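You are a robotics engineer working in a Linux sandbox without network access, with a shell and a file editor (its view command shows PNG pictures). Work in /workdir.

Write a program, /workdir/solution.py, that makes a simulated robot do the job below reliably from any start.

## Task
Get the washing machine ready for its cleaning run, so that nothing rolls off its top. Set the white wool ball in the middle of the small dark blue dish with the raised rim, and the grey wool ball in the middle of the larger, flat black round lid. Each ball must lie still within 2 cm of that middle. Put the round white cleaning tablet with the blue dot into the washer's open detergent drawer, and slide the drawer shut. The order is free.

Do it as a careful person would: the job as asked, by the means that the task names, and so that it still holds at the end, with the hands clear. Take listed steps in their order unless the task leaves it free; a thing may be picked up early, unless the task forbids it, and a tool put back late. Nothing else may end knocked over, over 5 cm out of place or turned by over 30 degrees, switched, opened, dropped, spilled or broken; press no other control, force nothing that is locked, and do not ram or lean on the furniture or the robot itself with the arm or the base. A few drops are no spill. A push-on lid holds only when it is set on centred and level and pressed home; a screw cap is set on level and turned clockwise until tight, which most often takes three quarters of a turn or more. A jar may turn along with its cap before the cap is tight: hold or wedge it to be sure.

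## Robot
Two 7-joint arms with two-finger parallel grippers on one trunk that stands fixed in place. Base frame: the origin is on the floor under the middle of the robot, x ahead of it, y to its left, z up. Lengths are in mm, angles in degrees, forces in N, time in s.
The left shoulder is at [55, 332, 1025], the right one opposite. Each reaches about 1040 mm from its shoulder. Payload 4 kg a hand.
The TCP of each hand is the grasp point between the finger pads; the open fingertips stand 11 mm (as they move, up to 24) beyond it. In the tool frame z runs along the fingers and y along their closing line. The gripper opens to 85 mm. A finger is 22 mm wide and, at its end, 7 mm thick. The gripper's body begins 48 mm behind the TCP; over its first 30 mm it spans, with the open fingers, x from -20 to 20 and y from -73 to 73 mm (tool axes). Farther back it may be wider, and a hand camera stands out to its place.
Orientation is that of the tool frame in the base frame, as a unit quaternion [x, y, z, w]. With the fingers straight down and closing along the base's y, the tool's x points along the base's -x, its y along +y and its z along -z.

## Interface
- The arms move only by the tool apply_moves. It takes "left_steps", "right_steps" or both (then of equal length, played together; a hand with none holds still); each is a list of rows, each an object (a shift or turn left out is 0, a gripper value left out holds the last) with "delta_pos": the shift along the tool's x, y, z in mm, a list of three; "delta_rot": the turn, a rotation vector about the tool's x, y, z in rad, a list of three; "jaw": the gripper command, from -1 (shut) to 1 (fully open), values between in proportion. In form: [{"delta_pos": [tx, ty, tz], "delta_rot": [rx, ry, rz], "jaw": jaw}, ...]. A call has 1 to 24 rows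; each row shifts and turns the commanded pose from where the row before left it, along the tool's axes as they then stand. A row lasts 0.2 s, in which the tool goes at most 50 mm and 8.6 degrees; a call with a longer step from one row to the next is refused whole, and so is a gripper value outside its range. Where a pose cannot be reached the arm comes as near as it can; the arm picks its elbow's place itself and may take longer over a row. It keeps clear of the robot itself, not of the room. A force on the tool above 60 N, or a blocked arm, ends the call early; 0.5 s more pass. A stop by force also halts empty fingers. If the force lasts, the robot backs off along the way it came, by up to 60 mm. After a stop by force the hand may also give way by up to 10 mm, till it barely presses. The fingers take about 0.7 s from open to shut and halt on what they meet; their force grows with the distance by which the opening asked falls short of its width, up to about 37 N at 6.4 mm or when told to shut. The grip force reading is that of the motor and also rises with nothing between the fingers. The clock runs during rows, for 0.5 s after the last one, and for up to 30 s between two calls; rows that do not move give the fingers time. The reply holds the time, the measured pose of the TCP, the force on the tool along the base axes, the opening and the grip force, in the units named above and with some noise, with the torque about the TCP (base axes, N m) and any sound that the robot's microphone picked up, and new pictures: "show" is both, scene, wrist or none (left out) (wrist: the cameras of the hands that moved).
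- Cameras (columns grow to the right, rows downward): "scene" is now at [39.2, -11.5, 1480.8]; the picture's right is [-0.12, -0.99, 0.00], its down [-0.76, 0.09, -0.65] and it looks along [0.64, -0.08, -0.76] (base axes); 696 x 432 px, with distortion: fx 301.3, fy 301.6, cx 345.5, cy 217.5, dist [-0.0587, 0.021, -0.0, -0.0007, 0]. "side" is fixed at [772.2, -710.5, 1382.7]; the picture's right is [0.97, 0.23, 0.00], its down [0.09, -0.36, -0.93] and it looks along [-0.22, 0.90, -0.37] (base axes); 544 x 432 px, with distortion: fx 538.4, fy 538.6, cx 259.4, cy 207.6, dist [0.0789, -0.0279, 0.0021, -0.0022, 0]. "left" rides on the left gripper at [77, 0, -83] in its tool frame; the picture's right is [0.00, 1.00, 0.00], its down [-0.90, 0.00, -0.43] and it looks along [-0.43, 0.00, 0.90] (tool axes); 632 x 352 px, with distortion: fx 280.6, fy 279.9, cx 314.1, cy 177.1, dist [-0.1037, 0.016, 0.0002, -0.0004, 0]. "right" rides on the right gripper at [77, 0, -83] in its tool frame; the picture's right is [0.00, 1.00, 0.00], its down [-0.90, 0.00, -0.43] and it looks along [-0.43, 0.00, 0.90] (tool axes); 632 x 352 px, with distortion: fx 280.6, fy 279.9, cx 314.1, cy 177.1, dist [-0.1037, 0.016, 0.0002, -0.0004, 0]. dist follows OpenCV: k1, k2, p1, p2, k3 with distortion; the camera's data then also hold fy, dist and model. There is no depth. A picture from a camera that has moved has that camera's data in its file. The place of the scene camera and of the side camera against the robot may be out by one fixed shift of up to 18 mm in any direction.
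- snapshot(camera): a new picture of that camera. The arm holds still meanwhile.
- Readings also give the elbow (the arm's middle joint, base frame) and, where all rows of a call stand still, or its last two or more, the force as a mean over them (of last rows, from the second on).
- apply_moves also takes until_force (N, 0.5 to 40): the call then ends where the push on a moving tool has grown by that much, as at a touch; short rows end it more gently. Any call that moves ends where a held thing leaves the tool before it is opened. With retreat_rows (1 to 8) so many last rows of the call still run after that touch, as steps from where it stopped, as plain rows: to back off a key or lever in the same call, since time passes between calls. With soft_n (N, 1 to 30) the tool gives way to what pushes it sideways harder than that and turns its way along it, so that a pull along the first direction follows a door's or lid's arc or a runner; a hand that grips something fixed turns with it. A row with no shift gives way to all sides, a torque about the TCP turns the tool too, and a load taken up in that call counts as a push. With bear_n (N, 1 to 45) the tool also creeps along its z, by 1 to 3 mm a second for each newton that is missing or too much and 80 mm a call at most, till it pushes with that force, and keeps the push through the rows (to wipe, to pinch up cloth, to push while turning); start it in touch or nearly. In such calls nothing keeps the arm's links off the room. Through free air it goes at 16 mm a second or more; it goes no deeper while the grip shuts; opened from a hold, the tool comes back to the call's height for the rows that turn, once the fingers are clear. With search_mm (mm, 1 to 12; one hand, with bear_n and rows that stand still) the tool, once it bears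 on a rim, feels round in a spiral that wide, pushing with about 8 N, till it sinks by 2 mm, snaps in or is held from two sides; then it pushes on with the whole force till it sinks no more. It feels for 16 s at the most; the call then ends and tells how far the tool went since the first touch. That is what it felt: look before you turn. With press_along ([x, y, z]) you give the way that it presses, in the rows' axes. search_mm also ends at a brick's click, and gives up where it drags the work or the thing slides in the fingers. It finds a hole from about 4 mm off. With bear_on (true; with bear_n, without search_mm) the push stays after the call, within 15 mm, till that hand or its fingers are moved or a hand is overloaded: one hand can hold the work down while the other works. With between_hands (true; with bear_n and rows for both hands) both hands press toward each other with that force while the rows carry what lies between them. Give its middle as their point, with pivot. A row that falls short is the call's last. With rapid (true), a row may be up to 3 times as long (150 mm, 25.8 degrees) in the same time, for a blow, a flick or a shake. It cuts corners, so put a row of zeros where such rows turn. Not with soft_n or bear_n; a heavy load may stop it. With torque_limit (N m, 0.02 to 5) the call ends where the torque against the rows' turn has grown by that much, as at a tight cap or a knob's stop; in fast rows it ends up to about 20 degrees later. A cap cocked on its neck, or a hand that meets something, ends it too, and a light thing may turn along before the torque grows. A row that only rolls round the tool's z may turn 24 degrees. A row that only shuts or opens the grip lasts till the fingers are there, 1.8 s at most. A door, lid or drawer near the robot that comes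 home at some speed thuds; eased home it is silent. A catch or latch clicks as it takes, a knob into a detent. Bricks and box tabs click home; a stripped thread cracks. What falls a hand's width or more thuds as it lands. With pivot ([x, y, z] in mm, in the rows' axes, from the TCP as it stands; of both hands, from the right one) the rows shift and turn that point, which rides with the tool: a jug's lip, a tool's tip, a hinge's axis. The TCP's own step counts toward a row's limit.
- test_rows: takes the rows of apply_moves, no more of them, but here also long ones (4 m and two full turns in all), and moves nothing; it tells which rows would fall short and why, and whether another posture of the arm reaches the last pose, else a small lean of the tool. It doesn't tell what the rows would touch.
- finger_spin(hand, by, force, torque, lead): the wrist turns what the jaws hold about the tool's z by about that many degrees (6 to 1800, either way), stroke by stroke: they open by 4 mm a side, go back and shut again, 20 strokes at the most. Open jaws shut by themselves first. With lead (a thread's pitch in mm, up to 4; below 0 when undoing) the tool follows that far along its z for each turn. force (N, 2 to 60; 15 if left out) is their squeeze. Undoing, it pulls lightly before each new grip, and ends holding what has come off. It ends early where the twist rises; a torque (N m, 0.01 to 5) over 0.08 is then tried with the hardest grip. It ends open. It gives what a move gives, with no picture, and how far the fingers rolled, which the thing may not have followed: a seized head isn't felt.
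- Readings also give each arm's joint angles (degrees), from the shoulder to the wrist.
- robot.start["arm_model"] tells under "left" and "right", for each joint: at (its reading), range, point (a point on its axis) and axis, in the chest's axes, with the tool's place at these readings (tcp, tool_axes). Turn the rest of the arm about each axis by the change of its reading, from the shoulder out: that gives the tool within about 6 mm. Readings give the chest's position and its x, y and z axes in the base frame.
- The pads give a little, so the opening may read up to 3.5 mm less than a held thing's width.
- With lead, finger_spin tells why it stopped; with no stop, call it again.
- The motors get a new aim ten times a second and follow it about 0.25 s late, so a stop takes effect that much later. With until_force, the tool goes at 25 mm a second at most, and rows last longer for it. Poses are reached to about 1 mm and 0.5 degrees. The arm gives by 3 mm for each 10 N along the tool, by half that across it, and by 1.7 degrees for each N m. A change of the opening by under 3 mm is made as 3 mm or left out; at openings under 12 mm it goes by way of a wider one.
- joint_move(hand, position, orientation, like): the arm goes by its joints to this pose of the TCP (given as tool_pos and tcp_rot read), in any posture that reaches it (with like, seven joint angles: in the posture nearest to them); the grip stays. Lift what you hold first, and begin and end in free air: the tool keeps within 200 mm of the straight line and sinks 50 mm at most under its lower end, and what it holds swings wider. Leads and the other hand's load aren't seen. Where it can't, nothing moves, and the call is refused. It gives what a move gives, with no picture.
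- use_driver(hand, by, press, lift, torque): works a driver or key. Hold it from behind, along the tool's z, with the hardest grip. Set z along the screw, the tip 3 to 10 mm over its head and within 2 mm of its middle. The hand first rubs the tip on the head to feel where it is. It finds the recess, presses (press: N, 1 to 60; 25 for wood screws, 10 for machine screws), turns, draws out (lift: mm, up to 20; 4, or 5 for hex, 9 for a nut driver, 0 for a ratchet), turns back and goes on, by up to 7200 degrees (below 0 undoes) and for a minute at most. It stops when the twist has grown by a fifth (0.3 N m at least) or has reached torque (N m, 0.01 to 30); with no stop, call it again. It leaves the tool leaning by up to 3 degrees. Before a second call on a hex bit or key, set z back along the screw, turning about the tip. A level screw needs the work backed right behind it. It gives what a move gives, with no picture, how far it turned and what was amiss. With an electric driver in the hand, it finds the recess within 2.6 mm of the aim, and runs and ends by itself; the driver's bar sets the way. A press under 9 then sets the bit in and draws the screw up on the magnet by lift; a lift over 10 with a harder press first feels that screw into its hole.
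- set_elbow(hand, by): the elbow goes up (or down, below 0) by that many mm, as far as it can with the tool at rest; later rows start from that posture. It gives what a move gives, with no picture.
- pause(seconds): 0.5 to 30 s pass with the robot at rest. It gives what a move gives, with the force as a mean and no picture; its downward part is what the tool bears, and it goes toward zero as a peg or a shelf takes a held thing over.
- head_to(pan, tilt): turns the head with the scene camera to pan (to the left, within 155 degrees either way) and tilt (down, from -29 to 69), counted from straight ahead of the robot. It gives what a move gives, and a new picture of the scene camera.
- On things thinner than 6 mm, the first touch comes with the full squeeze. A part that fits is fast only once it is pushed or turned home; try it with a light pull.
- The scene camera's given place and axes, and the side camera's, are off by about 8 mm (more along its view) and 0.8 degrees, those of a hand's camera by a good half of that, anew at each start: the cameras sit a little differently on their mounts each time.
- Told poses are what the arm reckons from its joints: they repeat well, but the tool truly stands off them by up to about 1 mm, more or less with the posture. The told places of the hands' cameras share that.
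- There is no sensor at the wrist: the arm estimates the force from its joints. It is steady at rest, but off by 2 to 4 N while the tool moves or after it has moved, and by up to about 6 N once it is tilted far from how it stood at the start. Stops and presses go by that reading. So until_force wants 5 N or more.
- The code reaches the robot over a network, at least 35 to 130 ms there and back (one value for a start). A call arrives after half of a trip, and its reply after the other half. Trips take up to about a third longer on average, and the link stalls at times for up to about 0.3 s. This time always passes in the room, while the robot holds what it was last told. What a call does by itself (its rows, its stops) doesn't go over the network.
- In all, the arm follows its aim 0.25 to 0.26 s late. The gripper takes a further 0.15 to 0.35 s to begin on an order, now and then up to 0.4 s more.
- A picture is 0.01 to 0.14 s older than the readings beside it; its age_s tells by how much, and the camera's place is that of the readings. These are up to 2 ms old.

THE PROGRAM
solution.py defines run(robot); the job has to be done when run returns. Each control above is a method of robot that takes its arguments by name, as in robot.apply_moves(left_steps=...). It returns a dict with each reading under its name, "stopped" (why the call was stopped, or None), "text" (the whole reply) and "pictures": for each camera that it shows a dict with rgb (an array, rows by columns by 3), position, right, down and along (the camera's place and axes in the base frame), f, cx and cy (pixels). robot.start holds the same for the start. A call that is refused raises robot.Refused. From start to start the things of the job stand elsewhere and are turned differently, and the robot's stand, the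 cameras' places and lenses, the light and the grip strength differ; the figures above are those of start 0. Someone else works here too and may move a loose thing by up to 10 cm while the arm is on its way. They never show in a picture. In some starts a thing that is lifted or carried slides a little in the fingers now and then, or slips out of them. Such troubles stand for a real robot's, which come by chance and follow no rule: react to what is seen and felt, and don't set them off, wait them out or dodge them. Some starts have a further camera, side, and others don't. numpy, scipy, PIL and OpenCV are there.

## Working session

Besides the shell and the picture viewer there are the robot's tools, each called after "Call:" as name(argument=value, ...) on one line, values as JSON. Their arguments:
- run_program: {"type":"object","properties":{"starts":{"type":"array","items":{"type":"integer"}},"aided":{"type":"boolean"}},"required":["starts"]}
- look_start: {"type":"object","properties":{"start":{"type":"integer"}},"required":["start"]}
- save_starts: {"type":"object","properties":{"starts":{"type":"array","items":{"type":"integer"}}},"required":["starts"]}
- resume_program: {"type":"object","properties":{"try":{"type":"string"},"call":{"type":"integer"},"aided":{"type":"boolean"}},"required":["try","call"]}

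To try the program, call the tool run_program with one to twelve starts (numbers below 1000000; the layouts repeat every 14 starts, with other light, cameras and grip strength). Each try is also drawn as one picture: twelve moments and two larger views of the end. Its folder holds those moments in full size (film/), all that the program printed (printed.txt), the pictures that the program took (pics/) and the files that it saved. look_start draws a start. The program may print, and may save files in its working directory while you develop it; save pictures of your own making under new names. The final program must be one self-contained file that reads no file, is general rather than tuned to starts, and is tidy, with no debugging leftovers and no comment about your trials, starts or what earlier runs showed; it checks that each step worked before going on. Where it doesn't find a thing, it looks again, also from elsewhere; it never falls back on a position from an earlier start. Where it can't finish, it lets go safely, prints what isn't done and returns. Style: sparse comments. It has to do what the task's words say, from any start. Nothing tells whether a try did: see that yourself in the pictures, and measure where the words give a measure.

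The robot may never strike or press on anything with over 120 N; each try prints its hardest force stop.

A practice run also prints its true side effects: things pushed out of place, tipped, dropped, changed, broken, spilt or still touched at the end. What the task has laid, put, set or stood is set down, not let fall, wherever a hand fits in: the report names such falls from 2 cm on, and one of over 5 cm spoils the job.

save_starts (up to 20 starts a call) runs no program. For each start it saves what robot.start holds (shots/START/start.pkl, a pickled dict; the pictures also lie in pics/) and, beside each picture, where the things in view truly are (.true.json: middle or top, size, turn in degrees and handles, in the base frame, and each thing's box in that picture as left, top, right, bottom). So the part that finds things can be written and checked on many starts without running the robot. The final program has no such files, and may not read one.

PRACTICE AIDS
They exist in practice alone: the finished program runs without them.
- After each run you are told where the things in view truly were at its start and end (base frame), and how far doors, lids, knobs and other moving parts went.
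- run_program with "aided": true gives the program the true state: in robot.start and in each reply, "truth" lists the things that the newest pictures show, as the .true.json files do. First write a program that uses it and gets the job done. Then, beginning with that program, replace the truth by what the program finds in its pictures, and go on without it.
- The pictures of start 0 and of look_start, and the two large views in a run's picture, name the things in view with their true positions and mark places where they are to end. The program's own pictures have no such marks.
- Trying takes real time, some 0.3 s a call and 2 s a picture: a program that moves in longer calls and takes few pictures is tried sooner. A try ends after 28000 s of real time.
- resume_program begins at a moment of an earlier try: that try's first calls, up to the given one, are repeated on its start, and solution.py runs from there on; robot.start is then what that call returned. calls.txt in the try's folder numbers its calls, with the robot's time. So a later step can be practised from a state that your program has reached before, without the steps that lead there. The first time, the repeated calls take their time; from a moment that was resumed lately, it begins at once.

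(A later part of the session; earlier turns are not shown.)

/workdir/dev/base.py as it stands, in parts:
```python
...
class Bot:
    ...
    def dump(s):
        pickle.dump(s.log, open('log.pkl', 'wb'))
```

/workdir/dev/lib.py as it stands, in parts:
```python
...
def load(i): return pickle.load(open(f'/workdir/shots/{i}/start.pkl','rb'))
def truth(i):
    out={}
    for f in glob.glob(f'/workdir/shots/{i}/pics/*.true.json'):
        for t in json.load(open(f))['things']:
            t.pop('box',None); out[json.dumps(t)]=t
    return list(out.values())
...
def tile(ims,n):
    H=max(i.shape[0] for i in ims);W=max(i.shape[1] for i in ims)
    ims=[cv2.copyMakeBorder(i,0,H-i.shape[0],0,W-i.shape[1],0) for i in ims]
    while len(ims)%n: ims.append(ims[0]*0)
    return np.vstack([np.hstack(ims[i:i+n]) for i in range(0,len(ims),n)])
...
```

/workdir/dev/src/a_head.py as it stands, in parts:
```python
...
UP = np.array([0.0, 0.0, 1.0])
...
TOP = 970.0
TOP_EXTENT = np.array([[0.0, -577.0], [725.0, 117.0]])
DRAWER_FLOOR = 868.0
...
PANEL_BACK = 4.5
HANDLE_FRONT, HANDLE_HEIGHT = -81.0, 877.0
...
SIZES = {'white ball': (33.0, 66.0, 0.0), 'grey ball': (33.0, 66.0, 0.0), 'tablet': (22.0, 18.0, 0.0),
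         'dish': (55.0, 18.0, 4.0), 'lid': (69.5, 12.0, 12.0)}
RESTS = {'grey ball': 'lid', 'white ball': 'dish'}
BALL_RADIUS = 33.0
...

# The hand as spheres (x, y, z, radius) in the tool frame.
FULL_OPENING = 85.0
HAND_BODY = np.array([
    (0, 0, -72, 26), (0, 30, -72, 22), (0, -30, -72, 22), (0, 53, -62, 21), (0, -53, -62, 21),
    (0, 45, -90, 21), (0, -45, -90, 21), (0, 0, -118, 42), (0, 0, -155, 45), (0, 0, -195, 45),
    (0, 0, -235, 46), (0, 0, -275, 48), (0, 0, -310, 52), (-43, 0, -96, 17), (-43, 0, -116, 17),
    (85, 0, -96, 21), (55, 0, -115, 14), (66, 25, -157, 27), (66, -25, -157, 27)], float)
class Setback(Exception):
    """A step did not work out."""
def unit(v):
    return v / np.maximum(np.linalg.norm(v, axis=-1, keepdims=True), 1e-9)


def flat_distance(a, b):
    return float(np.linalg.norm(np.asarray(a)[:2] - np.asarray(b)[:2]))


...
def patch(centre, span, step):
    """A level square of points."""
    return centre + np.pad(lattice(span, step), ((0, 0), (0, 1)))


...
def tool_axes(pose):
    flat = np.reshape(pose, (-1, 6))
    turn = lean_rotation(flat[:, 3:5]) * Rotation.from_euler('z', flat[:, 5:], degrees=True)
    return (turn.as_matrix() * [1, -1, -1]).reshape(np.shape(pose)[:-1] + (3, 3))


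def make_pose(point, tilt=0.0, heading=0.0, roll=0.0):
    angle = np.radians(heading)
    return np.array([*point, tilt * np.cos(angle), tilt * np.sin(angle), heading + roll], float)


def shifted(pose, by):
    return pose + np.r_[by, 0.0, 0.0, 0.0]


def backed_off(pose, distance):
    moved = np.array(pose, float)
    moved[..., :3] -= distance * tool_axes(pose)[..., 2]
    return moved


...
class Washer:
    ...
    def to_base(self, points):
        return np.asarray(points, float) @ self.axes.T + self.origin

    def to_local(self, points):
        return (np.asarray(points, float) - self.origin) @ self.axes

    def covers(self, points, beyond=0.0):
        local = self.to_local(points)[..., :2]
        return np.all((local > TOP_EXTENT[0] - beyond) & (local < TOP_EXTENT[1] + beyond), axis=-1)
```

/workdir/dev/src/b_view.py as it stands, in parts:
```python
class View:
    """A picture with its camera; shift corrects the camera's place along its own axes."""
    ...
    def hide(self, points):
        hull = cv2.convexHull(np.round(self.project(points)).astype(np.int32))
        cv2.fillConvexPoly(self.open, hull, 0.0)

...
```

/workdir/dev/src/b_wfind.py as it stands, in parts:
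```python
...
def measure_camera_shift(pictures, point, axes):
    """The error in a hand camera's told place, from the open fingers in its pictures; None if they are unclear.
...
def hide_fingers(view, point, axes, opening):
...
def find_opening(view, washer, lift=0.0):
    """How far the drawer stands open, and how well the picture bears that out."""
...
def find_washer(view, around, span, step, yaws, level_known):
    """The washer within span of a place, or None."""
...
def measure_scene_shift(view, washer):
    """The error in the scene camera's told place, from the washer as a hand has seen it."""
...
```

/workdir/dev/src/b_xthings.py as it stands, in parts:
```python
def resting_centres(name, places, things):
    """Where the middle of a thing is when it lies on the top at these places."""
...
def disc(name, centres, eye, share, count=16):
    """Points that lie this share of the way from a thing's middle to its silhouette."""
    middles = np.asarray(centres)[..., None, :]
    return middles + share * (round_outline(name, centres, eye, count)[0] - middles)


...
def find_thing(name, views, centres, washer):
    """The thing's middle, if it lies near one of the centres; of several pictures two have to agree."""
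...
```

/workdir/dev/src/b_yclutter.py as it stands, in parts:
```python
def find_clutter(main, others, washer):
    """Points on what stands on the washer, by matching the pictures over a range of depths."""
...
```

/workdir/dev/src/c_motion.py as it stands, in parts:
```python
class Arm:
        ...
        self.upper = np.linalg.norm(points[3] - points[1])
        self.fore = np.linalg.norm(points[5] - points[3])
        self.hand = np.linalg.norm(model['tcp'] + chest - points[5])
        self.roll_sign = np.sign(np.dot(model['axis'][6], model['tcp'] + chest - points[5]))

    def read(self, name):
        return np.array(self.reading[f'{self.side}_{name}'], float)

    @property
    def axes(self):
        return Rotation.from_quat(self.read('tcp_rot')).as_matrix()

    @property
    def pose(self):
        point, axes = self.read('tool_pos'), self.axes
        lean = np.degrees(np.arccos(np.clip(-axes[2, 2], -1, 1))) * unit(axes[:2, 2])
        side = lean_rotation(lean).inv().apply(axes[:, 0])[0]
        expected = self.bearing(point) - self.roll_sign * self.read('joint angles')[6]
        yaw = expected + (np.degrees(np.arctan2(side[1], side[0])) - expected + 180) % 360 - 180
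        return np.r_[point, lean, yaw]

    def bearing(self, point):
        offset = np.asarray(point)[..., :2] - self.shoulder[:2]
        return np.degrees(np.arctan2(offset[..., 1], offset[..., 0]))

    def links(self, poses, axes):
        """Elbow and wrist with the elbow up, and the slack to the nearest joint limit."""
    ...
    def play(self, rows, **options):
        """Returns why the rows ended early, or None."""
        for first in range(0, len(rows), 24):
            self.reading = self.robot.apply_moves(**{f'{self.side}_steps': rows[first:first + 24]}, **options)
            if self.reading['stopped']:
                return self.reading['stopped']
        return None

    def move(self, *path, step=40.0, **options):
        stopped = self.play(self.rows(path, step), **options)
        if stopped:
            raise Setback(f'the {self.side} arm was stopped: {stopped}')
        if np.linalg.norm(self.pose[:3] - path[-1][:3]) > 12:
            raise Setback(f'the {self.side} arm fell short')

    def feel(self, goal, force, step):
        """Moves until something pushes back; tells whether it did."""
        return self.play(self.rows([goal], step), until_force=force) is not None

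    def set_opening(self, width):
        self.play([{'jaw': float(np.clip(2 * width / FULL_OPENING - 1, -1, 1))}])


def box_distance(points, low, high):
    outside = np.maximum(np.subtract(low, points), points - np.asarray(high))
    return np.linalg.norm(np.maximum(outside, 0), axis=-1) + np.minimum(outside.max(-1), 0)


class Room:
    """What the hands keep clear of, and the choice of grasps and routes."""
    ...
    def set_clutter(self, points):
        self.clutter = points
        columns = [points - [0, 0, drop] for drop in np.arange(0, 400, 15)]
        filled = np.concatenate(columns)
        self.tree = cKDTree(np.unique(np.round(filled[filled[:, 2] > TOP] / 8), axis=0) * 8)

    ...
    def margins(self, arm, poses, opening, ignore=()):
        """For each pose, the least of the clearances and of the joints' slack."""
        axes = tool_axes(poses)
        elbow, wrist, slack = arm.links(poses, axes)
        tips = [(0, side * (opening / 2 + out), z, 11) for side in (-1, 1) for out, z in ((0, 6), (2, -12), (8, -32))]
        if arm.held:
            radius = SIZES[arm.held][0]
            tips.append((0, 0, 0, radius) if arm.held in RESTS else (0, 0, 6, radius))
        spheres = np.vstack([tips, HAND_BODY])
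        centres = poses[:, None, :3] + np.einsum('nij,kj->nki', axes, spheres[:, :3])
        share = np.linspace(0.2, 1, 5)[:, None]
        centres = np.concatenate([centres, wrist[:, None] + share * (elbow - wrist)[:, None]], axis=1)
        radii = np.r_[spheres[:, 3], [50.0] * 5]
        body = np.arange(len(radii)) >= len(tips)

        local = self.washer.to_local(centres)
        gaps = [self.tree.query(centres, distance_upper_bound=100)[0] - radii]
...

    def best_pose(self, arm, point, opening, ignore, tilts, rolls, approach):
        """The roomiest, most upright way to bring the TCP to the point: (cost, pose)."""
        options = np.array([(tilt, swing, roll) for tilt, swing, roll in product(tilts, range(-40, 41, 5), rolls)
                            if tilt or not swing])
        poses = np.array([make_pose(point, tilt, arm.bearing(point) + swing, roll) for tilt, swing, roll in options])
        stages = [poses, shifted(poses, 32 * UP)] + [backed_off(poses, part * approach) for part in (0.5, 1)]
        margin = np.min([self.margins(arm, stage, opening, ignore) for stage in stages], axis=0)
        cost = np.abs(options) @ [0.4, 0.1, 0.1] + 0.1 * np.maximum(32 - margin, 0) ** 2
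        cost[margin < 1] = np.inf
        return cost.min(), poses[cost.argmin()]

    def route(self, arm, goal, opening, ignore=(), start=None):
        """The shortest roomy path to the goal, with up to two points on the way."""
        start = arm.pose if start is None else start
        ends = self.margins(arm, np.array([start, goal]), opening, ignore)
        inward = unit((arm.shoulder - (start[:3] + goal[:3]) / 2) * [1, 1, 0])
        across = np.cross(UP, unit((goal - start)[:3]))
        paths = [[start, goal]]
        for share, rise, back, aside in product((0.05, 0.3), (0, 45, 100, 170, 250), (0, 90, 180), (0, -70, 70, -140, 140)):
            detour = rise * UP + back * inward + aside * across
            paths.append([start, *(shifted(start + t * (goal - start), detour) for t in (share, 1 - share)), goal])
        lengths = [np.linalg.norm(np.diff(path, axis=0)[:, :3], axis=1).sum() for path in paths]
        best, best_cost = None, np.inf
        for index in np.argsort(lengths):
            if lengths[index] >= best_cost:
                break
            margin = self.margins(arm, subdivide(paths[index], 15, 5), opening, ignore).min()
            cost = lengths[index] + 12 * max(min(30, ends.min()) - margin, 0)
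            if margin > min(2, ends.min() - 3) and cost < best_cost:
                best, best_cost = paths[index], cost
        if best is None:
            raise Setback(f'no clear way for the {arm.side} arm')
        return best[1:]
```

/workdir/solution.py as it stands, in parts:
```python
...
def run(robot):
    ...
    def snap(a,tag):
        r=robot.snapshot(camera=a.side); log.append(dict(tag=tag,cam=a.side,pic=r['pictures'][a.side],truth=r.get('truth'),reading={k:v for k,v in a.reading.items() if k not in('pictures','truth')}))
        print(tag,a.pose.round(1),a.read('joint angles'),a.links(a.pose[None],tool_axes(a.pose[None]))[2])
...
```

```bash
cd /workdir/dev; python - <<'EOF'
p='src/c_motion.py';s=open(p).read()
s=s.replace('''    def bearing(self, point):''','''    @property
    def opening(self):
        return float(self.read('width'))

    def bearing(self, point):''')
a=s.index("    def set_opening");b=s.index("def box_distance")
s=s[:a]+'''    def upright(self, point, yaw):
        """The pose at the point that leans no more than the reach asks for."""
        poses = np.array([make_pose(point, tilt, self.bearing(point)) for tilt in range(0, 31, 2)])
        poses[:, 5] = yaw
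        return poses[np.minimum(self.links(poses, tool_axes(poses))[2], 8).argmax()]

    def set_opening(self, width):
        self.play([{'jaw': float(np.clip(2 * width / FULL_OPENING - 1, -1, 1))}])

    def grip(self, name):
        self.set_opening(2 * SIZES[name][0] - SQUEEZE)
        self.held = name
        self.check_grip()

    def check_grip(self):
        if abs(self.opening - 2 * SIZES[self.held][0]) > SQUEEZE - 5:
            name, self.held = self.held, None
            raise Setback(f'the {name} is not in the fingers')

    def release(self, width):
        self.held = None
        self.set_opening(width)

    def snap(self):
        picture = self.robot.snapshot(camera=self.side)['pictures'][self.side]
        return picture, self.read('tool_pos'), self.axes

    def views(self, snaps):
        if self.camera_shift is None and self.opening > FULL_OPENING - 1:
            self.camera_shift = measure_camera_shift([snap[0] for snap in snaps], *snaps[-1][1:])
        views = []
        for picture, point, axes in snaps:
            view = View(picture, self.camera_shift)
            hide_fingers(view, point, axes, self.opening)
            if self.held:
                view.hide(disc(self.held, point + SEAT_DEPTH[self.held] * axes[:, 2], view.position, 1.15))
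            views.append(view)
        return views

    def look(self):
        return self.views([self.snap()])[0]


def fingertip_drop(axes, opening):
    """How far the lowest corner of the fingers is below the TCP."""
    return np.abs(axes[..., 2, :]) @ [11, opening / 2 + 7, 24 - 13 * (opening / FULL_OPENING) ** 2.7]


'''+s[b:]
s=s.replace('''            radius = SIZES[arm.held][0]
            tips.append((0, 0, 0, radius) if arm.held in RESTS else (0, 0, 6, radius))
''','''            tips.append((0, 0, 0, BALL_RADIUS) if arm.held in RESTS else (0, 0, 4, SIZES[arm.held][0]))
''')
a=s.index("    def best_pose");b=s.index("    def route")
s=s[:a]+'''    def best_pose(self, arm, point, opening, ignore, tilts, rolls, stages):
        """The roomiest and most upright hand pose at the point, and its cost.

        stages(poses) gives the poses that the hand passes through for each of them.
        """
        options = np.array([(tilt, swing, roll) for tilt, swing, roll in product(tilts, range(-45, 46, 5), rolls)
                            if tilt or not swing])
        poses = np.array([make_pose(point, tilt, arm.bearing(point) + swing, roll) for tilt, swing, roll in options])
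        passed = stages(poses)
        margin = np.min([self.margins(arm, stage, opening, ignore) for stage in passed], axis=0)
        axes = tool_axes(poses)
        cost = np.abs(options - options[0] * [0, 0, 1]) @ [0.4, 0.1, 0.05] + 60 * np.abs(axes[:, 2, 1])
        cost += 0.1 * np.maximum(32 - margin, 0) ** 2
        cost[(margin < 1) | (passed[0][:, 2] - fingertip_drop(axes, opening) < TOP + 2)] = np.inf
        return cost.min(), poses[cost.argmin()]

'''+s[b:]
s=s.replace('''    def route(self, arm, goal, opening, ignore=(), start=None):
        """The shortest roomy path to the goal, with up to two points on the way."""
        start = arm.pose if start is None else start
''','''    def route(self, arm, goal, ignore):
        """The shortest roomy path to the goal, with up to two points on the way."""
        start, opening = arm.pose, arm.opening
''')
open(p,'w').write(s)
p='src/a_head.py';s=open(p).read()
s=s.replace("FULL_OPENING = 85.0\n","").replace("# The hand as spheres","""FULL_OPENING = 85.0
SQUEEZE = 12.0
# How far beyond the TCP a held thing's middle lies.
SEAT_DEPTH = {'white ball': 0.0, 'grey ball': 0.0, 'tablet': 15.5}
# The hand as spheres""")
open(p,'w').write(s)
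EOF
cat > src/d_job.py <<'EOF'
PARKED = {'left': make_pose((320, 500, 1230), 20, 25), 'right': make_pose((330, -500, 1230), 20, -25)}
SURVEY_POINTS = [(90, -170, 1235), (90, -230, 1235), (110, -200, 1290), (90, -260, 1290)]
CARRY_STEP = 16.0


def ball_grasp_stages(poses):
    return [poses, shifted(poses, 28 * UP), backed_off(poses, 45), backed_off(poses, 90)]


def ball_seat_stages(poses):
    return [poses, shifted(poses, 26 * UP), short_of(poses), backed_off(poses, 45), backed_off(poses, 90)]


def short_of(pose):
    """Where a hand with a ball in it can see the place that the ball goes to."""
    moved = shifted(pose, 26 * UP)
    moved[..., :2] -= 55 * unit(tool_axes(pose)[..., :2, 0])
    return moved


def tablet_grasp(pose):
    """From a pose at the tablet's middle, the one where the closing fingers just clear what it lies on."""
    axes = tool_axes(pose)
    return backed_off(pose, ((fingertip_drop(axes, 44) - 6) / -axes[..., 2, 2])[..., None])


def tablet_stages(poses):
    return [shifted(tablet_grasp(poses), height * UP) for height in (0, 40, 110)]


class Job:
    def __init__(self, robot):
        self.robot = robot
        self.left, self.right = self.arms = Arm(robot, 'left'), Arm(robot, 'right')
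        self.room = None
        self.scene_shift = None
        self.done = set()

    def park(self, arm):
        if np.abs(arm.pose - PARKED[arm.side]).max() > 10:
            goal = PARKED[arm.side]
            arm.move(*(self.room.route(arm, goal, ()) if self.room else [goal]))

    def go(self, arm, goal, ignore=(), step=40.0):
        self.park(self.left if arm is self.right else self.right)
        arm.move(*self.room.route(arm, goal, ignore), step=step)

    def scene(self, pan=0, tilt=45):
        return View(self.robot.head_to(pan=pan, tilt=tilt)['pictures']['scene'], self.scene_shift)

    def look_over_top(self, washer, nudge=0):
        snaps = []
        for point in SURVEY_POINTS:
            self.left.move(make_pose(washer.to_base(point) + [0, nudge, 0], 60, -15))
            snaps.append(self.left.snap())
        return self.left.views(snaps)

    def look_at_drawer(self, washer):
        self.left.move(make_pose(washer.to_base((-130, 0, 1130)), 35, 0))
        return self.left.look()

    def survey(self):
        for arm in (self.right, self.left):
            self.park(arm)
        for pan, tilt in ((0, 45), (15, 52), (-15, 40)):
            scene = self.scene(pan, tilt)
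            rough = find_washer(scene, (540, 200, 0), 260, 10, range(-12, 13, 4), False)
            if rough:
                break
        else:
            raise Setback('the washer is not in sight')
        tops = self.look_over_top(rough)
        self.left.move(make_pose(rough.to_base((-90, -60, 1235)), 45, -5))
        front = self.look_at_drawer(rough)
        washer = find_washer(front, rough.origin, 48, 4, rough.yaw + np.array([-2, 0, 2]), True)
        if washer is None:
            raise Setback('the drawer is not clear to see')
        self.scene_shift = measure_scene_shift(scene, washer)
        scene.position += self.scene_shift @ scene.axes
        self.room = Room(washer)
        self.room.set_clutter(np.vstack([find_clutter(view, [v for v in tops if v is not view], washer)
                                         for view in tops[1:3]]))
        self.find_all([scene, front, *tops])

    def find_all(self, views):
        washer = self.room.washer
        places = patch(washer.to_base((*TOP_EXTENT.mean(0), 0)), 370, 5)
        places = places[washer.covers(places)]
        for name in ('dish', 'lid', 'tablet', *RESTS):
            if name == 'tablet' and name in self.done:
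                continue
            centre = find_thing(name, views, resting_centres(name, places, self.room.things), washer)
            if centre is not None:
                self.room.note(name, centre)

    def search(self):
        """Looks over the whole top again."""
        for arm in self.arms:
            self.park(arm)
        washer = self.room.washer
        self.find_all([self.scene(), self.look_at_drawer(washer), *self.look_over_top(washer)])

    def place_of(self, name):
        if name not in self.room.things:
            raise Setback(f'the {name} is not in sight')
        return self.room.things[name]

    def sight(self, view, name):
        """Finds a thing anew; returns how far it is from where it was thought to be."""
        known, room = self.place_of(name), self.room
        places = patch(known, 132, 3)
        centres = resting_centres(name, places[room.washer.covers(places, 10)], room.things)
        centre = find_thing(name, [view], centres, room.washer)
        if centre is None:
            raise Setback(f'the {name} is not where it was')
        room.note(name, centre)
        return flat_distance(centre, known)

    def take_tablet(self):
        arm = self.right
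        arm.set_opening(FULL_OPENING)
        for _ in range(4):
            cost, pose = self.room.best_pose(arm, self.place_of('tablet'), 66, ['tablet'], range(0, 41, 4),
                                             (120, 90, 60, 150, 30, 0, -30), tablet_stages)
            if np.isinf(cost):
                raise Setback('there is no room to take the tablet')
            self.go(arm, tablet_stages(pose)[2])
            if self.sight(arm.look(), 'tablet') > 12:
                continue
            pose[:3] = self.place_of('tablet')
            arm.move(tablet_stages(pose)[1], step=25)
            if self.sight(arm.look(), 'tablet') < 8:
                break
        else:
            raise Setback('the tablet does not keep still')
        pose[:3] = self.place_of('tablet')
        grasp = tablet_grasp(pose)
        arm.set_opening(66)
        arm.move(shifted(grasp, 22 * UP), step=12)
        arm.move(grasp, step=5, until_force=10)
        arm.grip('tablet')
        del self.room.things['tablet']
        arm.move(shifted(grasp, 36 * UP), step=10)
        arm.check_grip()

    def over_drawer(self, height):
        washer = self.room.washer
        return self.right.upright(washer.to_base((PANEL_BACK + 42 - washer.opening, 0, height)), washer.yaw + 180)

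    def load_tablet(self):
        arm, washer = self.right, self.room.washer
        if not arm.held:
            self.take_tablet()
        self.go(arm, arm.upright(washer.to_base((35, 0, 1032)), washer.yaw + 180), step=CARRY_STEP)
        arm.move(self.over_drawer(1032), step=CARRY_STEP)
        down = DRAWER_FLOOR + 9 + SEAT_DEPTH['tablet']
        arm.move(self.over_drawer(down + 60), step=CARRY_STEP)
        if not arm.feel(self.over_drawer(down + 10), 8, 5):
            arm.feel(self.over_drawer(down - 5), 6, 2)
        arm.check_grip()
        if arm.pose[2] > down + 16:
            raise Setback('the tablet is held up above the floor of the drawer')
        arm.release(64)
        arm.move(self.over_drawer(down + 60), self.over_drawer(1032), step=20)
        if not self.tablet_in_drawer(arm.look()):
            raise Setback('the tablet is not seen in the drawer')

    def tablet_in_drawer(self, view):
        washer = self.room.washer
        places = washer.to_base(patch([30 - washer.opening, 0, DRAWER_FLOOR + 9], 90, 3))
        inside = np.abs(washer.to_local(places)[:, 1]) < 60
        return find_thing('tablet', [view], places[inside], washer) is not None

    def shut_drawer(self):
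        arm, washer = self.right, self.room.washer

        def at_handle(opening, height=HANDLE_HEIGHT):
            return arm.upright(washer.to_base((HANDLE_FRONT - 11 - opening, 0, height)), washer.yaw + 180)

        def opening_felt():
            return HANDLE_FRONT - 11 - washer.to_local(arm.pose[:3])[0]

        clear = washer.opening + 25
        self.go(arm, at_handle(clear, 1032))
        arm.set_opening(0)
        arm.move(at_handle(clear, 930), step=25)
        arm.move(at_handle(clear), step=5, until_force=10)
        arm.feel(at_handle(10), 40, 5)
        arm.feel(at_handle(-9), 22, 1.5)
        if opening_felt() > 0:
            arm.feel(at_handle(-9), 25, 1.5)
        stand = opening_felt() + 30
        arm.move(at_handle(stand), at_handle(stand, 1032), step=20)
        arm.set_opening(FULL_OPENING)
        self.park(arm)
        washer.opening, support = find_opening(self.look_at_drawer(washer), washer)
        NOTES.append(('opening', washer.opening, support))
        if washer.opening > 3.5:
            raise Setback(f'the drawer stands open by {washer.opening:.0f} mm')

    def seat_of(self, name):
        rest = RESTS[name]
        return np.r_[self.place_of(rest)[:2], TOP + SIZES[rest][2] + BALL_RADIUS]

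    def plan_seat(self, arm, name):
        return self.room.best_pose(arm, self.seat_of(name), FULL_OPENING, [name, RESTS[name]],
                                   range(20, 71, 5), (0, -20, 20), ball_seat_stages)

    def plan_grasp(self, name):
        """The cost, the arm and the pose of the best way to take a ball."""
        plans = []
        for arm in self.arms:
            cost, pose = self.room.best_pose(arm, self.place_of(name), FULL_OPENING, [name], range(10, 76, 5),
                                             (0, -20, 20), ball_grasp_stages)
            in_use = np.abs(arm.pose - PARKED[arm.side]).max() > 10
            plans.append((cost + self.plan_seat(arm, name)[0] - 8 * in_use, arm, pose))
        return min(plans, key=lambda plan: plan[0])

    def take_ball(self, name):
        for _ in range(4):
            cost, arm, pose = self.plan_grasp(name)
            if np.isinf(cost):
                raise Setback(f'there is no room to take the {name}')
            self.go(arm, backed_off(pose, 90))
            if self.sight(arm.look(), name) > 12:
                continue
            pose[:3] = self.place_of(name)
            arm.move(backed_off(pose, 45), step=15)
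            if self.sight(arm.look(), name) < 8:
                break
        else:
            raise Setback(f'the {name} does not keep still')
        pose[:3] = self.place_of(name)
        arm.move(backed_off(pose, 30), pose, step=12)
        arm.grip(name)
        del self.room.things[name]
        arm.move(shifted(pose, 28 * UP), step=8)
        arm.check_grip()
        return arm

    def set_ball(self, arm, name):
        rest = RESTS[name]
        for _ in range(4):
            cost, pose = self.plan_seat(arm, name)
            if np.isinf(cost):
                raise Setback(f'there is no room over the {rest}')
            self.go(arm, short_of(pose), step=CARRY_STEP)
            if self.sight(arm.look(), rest) > 12:
                continue
            pose[:3] = self.seat_of(name)
            arm.move(shifted(pose, 26 * UP), step=CARRY_STEP)
            if self.sight(arm.look(), rest) < 8:
                break
        else:
            raise Setback(f'the {rest} does not keep still')
        pose[:3] = self.seat_of(name)
        arm.feel(shifted(pose, -6 * UP), 6, 2)
        arm.check_grip()
        self.room.note(name, self.seat_of(name))
        self.robot.pause(seconds=0.5)
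        arm.release(FULL_OPENING)
        arm.move(backed_off(arm.pose, 90), step=12)

    def seat_ball(self, name):
        arm = next((arm for arm in self.arms if arm.held == name), None) or self.take_ball(name)
        self.set_ball(arm, name)
        self.robot.pause(seconds=2)
        view = arm.look()
        self.sight(view, RESTS[name])
        self.sight(view, name)
        miss = flat_distance(self.place_of(name), self.seat_of(name))
        NOTES.append(('miss', name, miss))
        if miss > 11:
            raise Setback(f'the {name} lies {miss:.0f} mm off the middle')


def run(robot):
    job = Job(robot)
    job.survey()
    job.load_tablet()
    job.shut_drawer()
    for name in RESTS:
        job.seat_ball(name)
    for arm in job.arms:
        job.park(arm)
EOF
cat > src/z_dev.py <<'EOF'


import pickle as _pickle, traceback as _tb, sys as _sys
_run = run


class _Spy:
    def __init__(self, robot):
        self._r = robot; self.start = robot.start; self.Refused = robot.Refused; self.log = []; self.out = open('trace.txt', 'w'); self.last = {}; self.truth = {}; self.n = 0

    def __getattr__(self, name):
        fn = getattr(self._r, name)

        def call(**kw):
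            for note in NOTES:
                print('      ', *[np.round(x, 2) if not isinstance(x, (str, type(None))) else x for x in note], file=self.out)
            NOTES.clear()
            f = _sys._getframe(1); where = []
            while f:
                if f.f_code.co_name not in ('play', 'move', 'run', 'call', '<module>', '_run') and 'Job' in f.f_globals: where.append(f'{f.f_code.co_name}:{f.f_lineno}')
                f = f.f_back
            self.n += 1
            try:
                r = fn(**kw)
            except Exception as e:
                print(self.n, name, 'REFUSED', e, file=self.out); raise
            side = 'left' if 'left_steps' in kw or kw.get('camera') == 'left' else 'right'
            if 'left_tool_pos' in r: self.last = {k: v for k, v in r.items() if k not in ('pictures', 'truth')}
            line = f"{self.n} {name} {'<'.join(where[:3])}"
            if name in ('apply_moves', 'pause'):
                for h in ([side] if name == 'apply_moves' else ['left', 'right']):
                    line += f" t={r['t']:.1f} {h[0]} p={r[h + '_tool_pos']} F={r[h + '_force']} w={r[h + '_width']} g={r[h + '_gripper_force']}"
                extra = [l for l in r['text'].split('\n') if not l.startswith(('t:', 'left_', 'right_', 'chest', 'head'))]
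                line += f" stop={r['stopped']} | {' '.join(extra)[:300]}"
            print(line, file=self.out)
            for t in r.get('truth') or []:
                if t['name'] in ('dryer ball', 'soap coaster', 'black lid', 'washer cleaning tablet') and 'centre' in t:
                    seen = self.truth.setdefault(t['name'], [])
                    if not any(np.abs(np.subtract(t['centre'], c)).max() < 1.5 for c in seen):
                        seen.append(t['centre']); print('    TRUE', t['name'], t['centre'], file=self.out)
            for cam, pic in (r.get('pictures') or {}).items():
                self.log.append(dict(n=self.n, tag=where, cam=cam, pic=pic, truth=r.get('truth'), reading=self.last))
            self.out.flush()
            return r
        return call


def run(robot):
    spy = _Spy(robot)
    try:
        _run(spy)
    except Exception:
        print(_tb.format_exc()[-700:])
    finally:
        for note in NOTES: print('      ', note, file=spy.out)
        spy.out.close()
        _pickle.dump(spy.log, open('log.pkl', 'wb'))
EOF
cat > build.sh <<'EOF'
cd /workdir/dev; cat src/[a-e]_*.py src/z_dev.py > ../solution.py; python -m py_compile ../solution.py && wc -l ../solution.py
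EOF
sed -i 's/^def shifted(pose, by):/def shifted(pose, by):/' src/a_head.py; sh build.sh; df -h /workdir | tail -1; du -sh ../runs
```

```text
1061 ../solution.py
/dev/vda        252G  1.7G   80G   2% /
186M	../runs
```

Call:
run_program(starts=[0], aided=true)

```text
start 0: the program ran to its end; ended at 113 s after 57 calls; force stops 0; side effects: none; picture: runs/004_start0/film.png
truly, at the start (base frame, mm): dryer ball middle [829.0, 166.0, 1003.0], turned 116.0 degrees; soap coaster middle [548.0, -26.0, 979.0], turned 173.0 degrees; dryer ball middle [729.0, 246.0, 1003.0], turned -171.0 degrees; black lid middle [562.0, 257.0, 976.0], turned 132.0 degrees; washer cleaning tablet middle [523.0, -276.0, 979.0], turned -6.0 degrees; detergent drawer top [470.0, 227.0, 868.0], turned 0.0 degrees; detergent drawer middle [395.0, 227.0, 894.0], slid to 125.0 (shut 0.0, open 170.0); wash program dial middle [441.0, -7.0, 911.0], turned to 50.0 degrees (shut 0.0, open 200.0); washer power button middle [439.0, -167.0, 881.0], slid to -0.0 (shut 0.0, open 4.0); stain spray trigger middle [701.0, -100.0, 1150.0], turned to -0.0 degrees (shut 0.0, open 20.0); stain spray middle [690.0, -130.0, 1083.0], turned -110.0 degrees; washer start button middle [439.0, -232.0, 881.0], slid to -0.0 (shut 0.0, open 4.0)
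truly, at the end (base frame, mm): dryer ball middle [829.0, 166.0, 1003.0], turned 116.0 degrees; soap coaster middle [548.0, -26.0, 979.0], turned 173.0 degrees; dryer ball middle [729.0, 246.0, 1003.0], turned -171.0 degrees; black lid middle [562.0, 257.0, 976.0], turned 132.0 degrees; washer cleaning tablet middle [531.0, 227.0, 876.0], turned 48.0 degrees; detergent drawer middle [520.0, 227.0, 894.0], slid to 0.0 (shut 0.0, open 170.0); wash program dial middle [441.0, -7.0, 911.0], turned to 50.0 degrees (shut 0.0, open 200.0); stain spray trigger middle [701.0, -100.0, 1150.0], turned to -0.0 degrees (shut 0.0, open 20.0); stain spray middle [690.0, -130.0, 1083.0], turned -110.0 degrees; washer hot valve middle [990.0, 333.0, 1141.0], turned to 90.0 degrees (shut 0.0, open 90.0)
truly, parts that move: detergent drawer slides from 0 (shut) to 170 (open) mm: 125 at the start, -0 to 125 on the way, 0 at the end; wash program dial turns from 0 (shut) to 200 (open) degrees: 50 at the start, 50 to 50 on the way, 50 at the end; washer power button slides from 0 (shut) to 4 (open) mm: -0 at the start, -0 to -0 on the way, -0 at the end; stain spray trigger turns from 0 (shut) to 20 (open) degrees: -0 at the start, -0 to -0 on the way, -0 at the end; washer start button slides from 0 (shut) to 4 (open) mm: -0 at the start, -0 to -0 on the way, -0 at the end; washer door turns from 0 (shut) to 125 (open) degrees: 4.5 at the start, 4.5 to 4.5 on the way, 4.5 at the end; washer hot valve turns from 0 (shut) to 90 (open) degrees: 90 at the start, 90 to 90 on the way, 90 at the end; washer cold valve turns from 0 (shut) to 90 (open) degrees: 90 at the start, 90 to 90 on the way, 90 at the end
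Traceback (most recent call last):
  File "solution.py", line 1055, in run
    _run(spy)
    ~~~~^^^^^
  File "solution.py", line 1002, in run
    job.seat_ball(name)
    ~~~~~~~~~~~~~^^^^^^
  File "solution.py", line 984, in seat_ball
    arm = next((arm for arm in self.arms if arm.held == name), None) or self.take_ball(name)
                                                                        ~~~~~~~~~~~~~~^^^^^^
  File "solution.py", line 951, in take_ball
    raise Setback(f'the {name} does not keep still')
<run_path>.Setback: the grey ball does not keep still
```

```bash
cd /workdir; cut -c1-260 runs/004_start0/trace.txt | grep -v "^ *shade\|^ *fit\|^ *try" ; tail -40 runs/004_start0/trace.txt | cut -c1-150
```

```text
1 apply_moves park:761<survey:783 t=5.5 r p=[335.0, -440.8, 1224.7] F=[-0.6, 1.4, -2.8] w=85.3 g=0.1 stop=None | right joints allow a turn about the tool's z of: [210.0, -210.0]
    TRUE dryer ball [829.0, 166.0, 1003.0]
    TRUE soap coaster [548.0, -26.0, 979.0]
    TRUE dryer ball [729.0, 246.0, 1003.0]
    TRUE black lid [562.0, 257.0, 976.0]
    TRUE washer cleaning tablet [523.0, -276.0, 979.0]
2 apply_moves park:761<survey:783 t=7.0 r p=[329.8, -501.1, 1230.0] F=[0.6, 0.1, -0.3] w=85.3 g=0.0 stop=None | right joints allow a turn about the tool's z of: [190.0, -230.0]
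3 apply_moves park:761<survey:783 t=12.5 l p=[324.5, 471.4, 1230.2] F=[1.4, 0.2, 0.4] w=85.3 g=0.1 stop=None | left joints allow a turn about the tool's z of: [200.0, -200.0]
4 apply_moves park:761<survey:783 t=13.9 l p=[320.3, 499.7, 1230.0] F=[1.3, -0.3, 0.7] w=85.3 g=0.1 stop=None | left joints allow a turn about the tool's z of: [230.0, -170.0]
5 head_to scene:768<survey:785
6 apply_moves look_over_top:773<survey:791 t=19.6 l p=[571.7, 57.3, 1236.4] F=[0.8, 0.7, 1.2] w=85.3 g=0.1 stop=None | left joints allow a turn about the tool's z of: [220.0, -210.0]
7 snapshot snap:598<look_over_top:774<survey:791
8 apply_moves look_over_top:773<survey:791 t=21.5 l p=[571.8, -4.2, 1234.1] F=[0.6, 0.4, 2.1] w=85.3 g=0.0 stop=None | left joints allow a turn about the tool's z of: [230.0, -190.0]
9 snapshot snap:598<look_over_top:774<survey:791
10 apply_moves look_over_top:773<survey:791 t=22.7 l p=[592.6, 26.5, 1289.4] F=[-0.4, -0.3, 0.8] w=85.3 g=0.0 stop=None | left joints allow a turn about the tool's z of: [210.0, -200.0]
11 snapshot snap:598<look_over_top:774<survey:791
12 apply_moves look_over_top:773<survey:791 t=24.0 l p=[572.4, -33.5, 1290.4] F=[0.8, 0.6, 1.1] w=85.3 g=0.0 stop=None | left joints allow a turn about the tool's z of: [220.0, -190.0]
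13 snapshot snap:598<look_over_top:774<survey:791
14 apply_moves survey:792 t=26.5 l p=[393.5, 168.8, 1234.7] F=[0.9, 0.1, 1.6] w=85.3 g=0.1 stop=None | left joints allow a turn about the tool's z of: [260.0, -120.0]
15 apply_moves look_at_drawer:778<survey:793 t=28.1 l p=[353.1, 228.0, 1130.4] F=[-0.3, 0.8, 1.1] w=85.3 g=0.1 stop=None | left joints allow a turn about the tool's z of: [280.0, -130.0]
16 snapshot snap:598<look:614<look_at_drawer:779
17 apply_moves set_opening:581<take_tablet:840<load_tablet:872 t=34.1 r p=[329.7, -500.7, 1230.0] F=[1.2, 1.1, -0.3] w=85.3 g=0.1 stop=None | right joints allow a turn about the tool's z of: [190.0, -230.0]
18 apply_moves park:761<go:764<take_tablet:846 t=36.7 l p=[319.3, 499.2, 1231.3] F=[0.3, -0.1, 0.7] w=85.3 g=0.0 stop=None | left joints allow a turn about the tool's z of: [230.0, -170.0]
19 apply_moves go:765<take_tablet:846<load_tablet:872 t=41.5 r p=[519.3, -278.3, 1105.3] F=[1.6, 0.2, -0.4] w=85.3 g=0.1 stop=None | right joints allow a turn about the tool's z of: [340.0, -60.0]
20 snapshot snap:598<look:614<take_tablet:847
21 apply_moves take_tablet:850<load_tablet:872 t=43.1 r p=[524.2, -277.0, 1034.9] F=[0.9, 0.9, -2.3] w=85.3 g=0.1 stop=None | right joints allow a turn about the tool's z of: [350.0, -60.0]
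22 snapshot snap:598<look:614<take_tablet:851
23 apply_moves set_opening:581<take_tablet:857<load_tablet:872 t=44.5 r p=[523.5, -276.9, 1034.7] F=[0.9, 0.8, -1.9] w=66.2 g=0.1 stop=None | right joints allow a turn about the tool's z of: [350.0, -60.0]
24 apply_moves take_tablet:858<load_tablet:872 t=45.5 r p=[524.3, -276.3, 1016.4] F=[-0.1, -0.7, 1.0] w=66.2 g=0.2 stop=None | right joints allow a turn about the tool's z of: [350.0, -60.0]
25 apply_moves take_tablet:859<load_tablet:872 t=47.2 r p=[523.5, -276.3, 995.3] F=[0.7, 0.2, -0.7] w=66.2 g=0.0 stop=None | right joints allow a turn about the tool's z of: [350.0, -60.0]
26 apply_moves set_opening:581<grip:584<take_tablet:860 t=48.6 r p=[523.6, -276.4, 995.5] F=[0.6, 0.3, -0.5] w=43.2 g=36.3 stop=None | right joints allow a turn about the tool's z of: [350.0, -60.0]
27 apply_moves take_tablet:862<load_tablet:872 t=50.1 r p=[524.4, -276.7, 1030.7] F=[-0.7, 0.2, 0.0] w=43.2 g=36.4 stop=None | right joints allow a turn about the tool's z of: [350.0, -60.0]
    TRUE washer cleaning tablet [524.0, -276.0, 1014.0]
28 apply_moves go:765<load_tablet:873 t=55.6 r p=[520.3, 101.6, 1030.1] F=[2.2, 0.5, -0.6] w=43.2 g=36.1 stop=None | right joints allow a turn about the tool's z of: [320.0, -60.0]
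    TRUE washer cleaning tablet [521.0, 104.0, 1014.0]
29 apply_moves go:765<load_tablet:873 t=57.8 r p=[519.8, 227.2, 1030.5] F=[1.7, -1.2, -0.5] w=43.2 g=36.2 stop=None | right joints allow a turn about the tool's z of: [310.0, -50.0]
    TRUE washer cleaning tablet [522.0, 230.0, 1014.0]
30 apply_moves load_tablet:874 t=60.1 r p=[406.3, 227.7, 1034.1] F=[0.5, 0.2, -0.9] w=43.2 g=36.1 stop=None | right joints allow a turn about the tool's z of: [300.0, -50.0]
    TRUE washer cleaning tablet [406.0, 228.0, 1018.0]
31 apply_moves load_tablet:876 t=61.9 r p=[406.5, 226.4, 951.5] F=[1.1, 0.3, 0.6] w=43.2 g=36.4 stop=None | right joints allow a turn about the tool's z of: [310.0, -60.0]
    TRUE washer cleaning tablet [406.0, 227.0, 935.0]
32 apply_moves feel:572<load_tablet:877 t=64.6 r p=[406.8, 227.2, 902.3] F=[-0.2, -0.1, -1.6] w=43.2 g=36.2 stop=None | right joints allow a turn about the tool's z of: [320.0, -60.0]
    TRUE washer cleaning tablet [406.0, 227.0, 886.0]
33 apply_moves feel:572<load_tablet:878 t=67.1 r p=[406.8, 227.6, 892.7] F=[1.0, -2.4, -0.5] w=43.2 g=36.0 stop=stopped in row 8 (right hand): the force on the tool changed by as much as was asked; the commanded pose now lies on the row's line, as far along as
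    TRUE washer cleaning tablet [406.0, 227.0, 876.0]
34 apply_moves set_opening:581<release:595<load_tablet:882 t=68.3 r p=[406.8, 227.6, 892.6] F=[1.3, -2.0, -0.8] w=64.1 g=0.1 stop=None | right joints allow a turn about the tool's z of: [320.0, -60.0]
35 apply_moves load_tablet:883 t=70.3 r p=[405.7, 226.4, 1031.7] F=[0.4, -0.4, -0.6] w=64.1 g=0.1 stop=None | right joints allow a turn about the tool's z of: [300.0, -60.0]
36 snapshot snap:598<look:614<load_tablet:884
37 apply_moves go:765<shut_drawer:903 t=72.5 r p=[242.2, 225.6, 1031.9] F=[1.4, -0.3, -0.5] w=64.1 g=0.1 stop=None | right joints allow a turn about the tool's z of: [300.0, -80.0]
38 apply_moves set_opening:581<shut_drawer:904 t=74.2 r p=[243.1, 226.2, 1032.3] F=[0.5, -0.2, -0.1] w=0.0 g=29.3 stop=None | right joints allow a turn about the tool's z of: [300.0, -80.0]
39 apply_moves shut_drawer:905 t=75.8 r p=[243.1, 225.8, 929.4] F=[-1.3, -0.6, 1.2] w=0.0 g=29.7 stop=None | right joints allow a turn about the tool's z of: [240.0, -90.0]
40 apply_moves shut_drawer:906 t=78.7 r p=[242.4, 225.9, 877.0] F=[0.5, 0.5, -0.6] w=0.0 g=29.3 stop=None | right joints allow a turn about the tool's z of: [220.0, -100.0]
41 apply_moves feel:572<shut_drawer:907 t=84.1 r p=[357.6, 226.8, 876.7] F=[-3.9, -0.9, 1.1] w=0.0 g=26.8 stop=None | right joints allow a turn about the tool's z of: [320.0, -70.0]
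    TRUE washer cleaning tablet [494.0, 227.0, 876.0]
42 apply_moves feel:572<shut_drawer:907 t=85.8 r p=[381.5, 227.4, 876.6] F=[-4.3, -1.7, -1.4] w=0.0 g=26.9 stop=None | right joints allow a turn about the tool's z of: [320.0, -70.0]
    TRUE washer cleaning tablet [518.0, 227.0, 876.0]
43 apply_moves feel:572<shut_drawer:908 t=89.2 r p=[394.8, 227.6, 876.6] F=[-15.7, -5.4, 3.5] w=0.0 g=27.0 stop=None | right joints allow a turn about the tool's z of: [320.0, -60.0] heard: thud
    TRUE washer cleaning tablet [531.0, 227.0, 876.0]
44 apply_moves shut_drawer:912 t=91.9 r p=[374.5, 226.3, 1032.3] F=[-0.4, 0.5, -2.3] w=0.0 g=29.5 stop=None | right joints allow a turn about the tool's z of: [300.0, -60.0]
45 apply_moves set_opening:581<shut_drawer:913 t=93.5 r p=[374.7, 226.2, 1032.8] F=[-0.5, 0.6, -1.8] w=85.0 g=0.1 stop=None | right joints allow a turn about the tool's z of: [300.0, -60.0]
46 apply_moves park:761<shut_drawer:914 t=99.1 r p=[335.2, -396.6, 1202.4] F=[1.8, 0.1, -0.8] w=85.0 g=0.1 stop=None | right joints allow a turn about the tool's z of: [190.0, -220.0]
47 apply_moves park:761<shut_drawer:914 t=100.5 r p=[328.7, -499.7, 1229.8] F=[-0.3, 0.3, -1.1] w=85.0 g=0.0 stop=None | right joints allow a turn about the tool's z of: [180.0, -230.0]
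48 apply_moves look_at_drawer:778<shut_drawer:915 t=102.8 l p=[355.6, 226.5, 1129.0] F=[0.7, 0.4, 1.4] w=85.3 g=0.1 stop=None | left joints allow a turn about the tool's z of: [280.0, -130.0]
49 snapshot snap:598<look:614<look_at_drawer:779
       opening -2.87 0.38
50 apply_moves go:765<take_ball:943<seat_ball:984 t=106.5 l p=[705.3, 243.2, 1089.2] F=[1.9, 0.4, 0.7] w=85.3 g=0.0 stop=None | left joints allow a turn about the tool's z of: [170.0, -200.0]
51 snapshot snap:598<look:614<take_ball:944
52 apply_moves go:765<take_ball:943<seat_ball:984 t=108.2 l p=[597.4, 235.1, 1103.3] F=[1.3, 0.1, 0.2] w=85.3 g=0.1 stop=None | left joints allow a turn about the tool's z of: [170.0, -210.0]
53 snapshot snap:598<look:614<take_ball:944
54 apply_moves go:765<take_ball:943<seat_ball:984 t=110.2 l p=[704.4, 249.9, 1090.8] F=[0.6, -0.3, 0.9] w=85.3 g=0.2 stop=None | left joints allow a turn about the tool's z of: [170.0, -200.0]
55 snapshot snap:598<look:614<take_ball:944
56 apply_moves go:765<take_ball:943<seat_ball:984 t=112.3 l p=[593.6, 232.9, 1102.8] F=[1.8, 0.5, -0.1] w=85.3 g=0.0 stop=None | left joints allow a turn about the tool's z of: [170.0, -210.0]
57 snapshot snap:598<look:614<take_ball:944
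       ('try', 'grey ball', array([ 579.76178416,  221.88487063, 1015.        ]), np.float64(0.7218344741037608))
       ('fit', 'grey ball', array([578.903927  , 224.26727185]), np.float64(1.0), np.float64(0.4375))
       ('try', 'grey ball', array([ 729.76178416,  251.88487063, 1003.        ]), np.float64(0.6318486163692301))
       ('fit', 'grey ball', array([727.67193906, 246.89611425]), np.float64(0.4791666666666667), np.float64(0.6086956521739131))
       ('shade', 'grey ball', np.float32(0.35777226), np.float32(0.0972051))
    TRUE washer cleaning tablet [531.0, 227.0, 876.0]
44 apply_moves shut_drawer:912 t=91.9 r p=[374.5, 226.3, 1032.3] F=[-0.4, 0.5, -2.3] w=0.0 g=29.5 stop=None | right joints allow a turn about the tool
45 apply_moves set_opening:581<shut_drawer:913 t=93.5 r p=[374.7, 226.2, 1032.8] F=[-0.5, 0.6, -1.8] w=85.0 g=0.1 stop=None | right joints allow a tur
46 apply_moves park:761<shut_drawer:914 t=99.1 r p=[335.2, -396.6, 1202.4] F=[1.8, 0.1, -0.8] w=85.0 g=0.1 stop=None | right joints allow a turn about
47 apply_moves park:761<shut_drawer:914 t=100.5 r p=[328.7, -499.7, 1229.8] F=[-0.3, 0.3, -1.1] w=85.0 g=0.0 stop=None | right joints allow a turn abo
48 apply_moves look_at_drawer:778<shut_drawer:915 t=102.8 l p=[355.6, 226.5, 1129.0] F=[0.7, 0.4, 1.4] w=85.3 g=0.1 stop=None | left joints allow a tu
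49 snapshot snap:598<look:614<look_at_drawer:779
       opening -2.87 0.38
50 apply_moves go:765<take_ball:943<seat_ball:984 t=106.5 l p=[705.3, 243.2, 1089.2] F=[1.9, 0.4, 0.7] w=85.3 g=0.0 stop=None | left joints allow a tu
51 snapshot snap:598<look:614<take_ball:944
       try grey ball [ 731.08  247.29 1003.  ] 0.9
       fit grey ball [729.01 246.25] 1.0 0.79
       shade grey ball 0.18 0.09
       try grey ball [ 617.08  229.29 1015.  ] 0.71
       fit grey ball [613.16 232.15] 0.71 0.59
       shade grey ball 0.43 0.19
52 apply_moves go:765<take_ball:943<seat_ball:984 t=108.2 l p=[597.4, 235.1, 1103.3] F=[1.3, 0.1, 0.2] w=85.3 g=0.1 stop=None | left joints allow a tu
53 snapshot snap:598<look:614<take_ball:944
       try grey ball [ 592.16  226.15 1015.  ] 0.75
       fit grey ball [591.78 229.46] 1.0 0.54
       try grey ball [ 568.16  223.15 1015.  ] 0.72
       fit grey ball [570.5  226.25] 1.0 0.46
       try grey ball [ 727.16  250.15 1003.  ] 0.64
       fit grey ball [727.31 246.61] 0.5 0.62
       shade grey ball 0.39 0.1
54 apply_moves go:765<take_ball:943<seat_ball:984 t=110.2 l p=[704.4, 249.9, 1090.8] F=[0.6, -0.3, 0.9] w=85.3 g=0.2 stop=None | left joints allow a t
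55 snapshot snap:598<look:614<take_ball:944
       try grey ball [ 727.31  246.61 1003.  ] 0.94
       fit grey ball [728.81 246.01] 1.0 0.75
       shade grey ball 0.2 0.09
       try grey ball [ 613.31  231.61 1015.  ] 0.74
       fit grey ball [609.76 230.88] 0.71 0.59
       shade grey ball 0.43 0.15
56 apply_moves go:765<take_ball:943<seat_ball:984 t=112.3 l p=[593.6, 232.9, 1102.8] F=[1.8, 0.5, -0.1] w=85.3 g=0.0 stop=None | left joints allow a t
57 snapshot snap:598<look:614<take_ball:944
       ('try', 'grey ball', array([ 579.76178416,  221.88487063, 1015.        ]), np.float64(0.7218344741037608))
       ('fit', 'grey ball', array([578.903927  , 224.26727185]), np.float64(1.0), np.float64(0.4375))
       ('try', 'grey ball', array([ 729.76178416,  251.88487063, 1003.        ]), np.float64(0.6318486163692301))
       ('fit', 'grey ball', array([727.67193906, 246.89611425]), np.float64(0.4791666666666667), np.float64(0.6086956521739131))
       ('shade', 'grey ball', np.float32(0.35777226), np.float32(0.0972051))
```

```bash
cd /workdir/dev; cat > show.py <<'EOF'
import sys,pickle,cv2,lib
d=sys.argv[1];L=pickle.load(open(f'/workdir/runs/{d}/log.pkl','rb'))
want=[int(x) for x in sys.argv[2:]]
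ims=[]
for e in L:
    if not want or e['n'] in want:
        im=lib.bgr(e['pic']);cv2.putText(im,f"{e['n']} {e['cam']}",(5,20),0,.6,(0,255,0),2);ims.append(im)
cv2.imwrite('/workdir/dev/m0.png',lib.tile(ims,3 if len(ims)>4 else 2))
EOF
python show.py 004_start0 20 22 36 49 51 53
```

```text
(no output)
```

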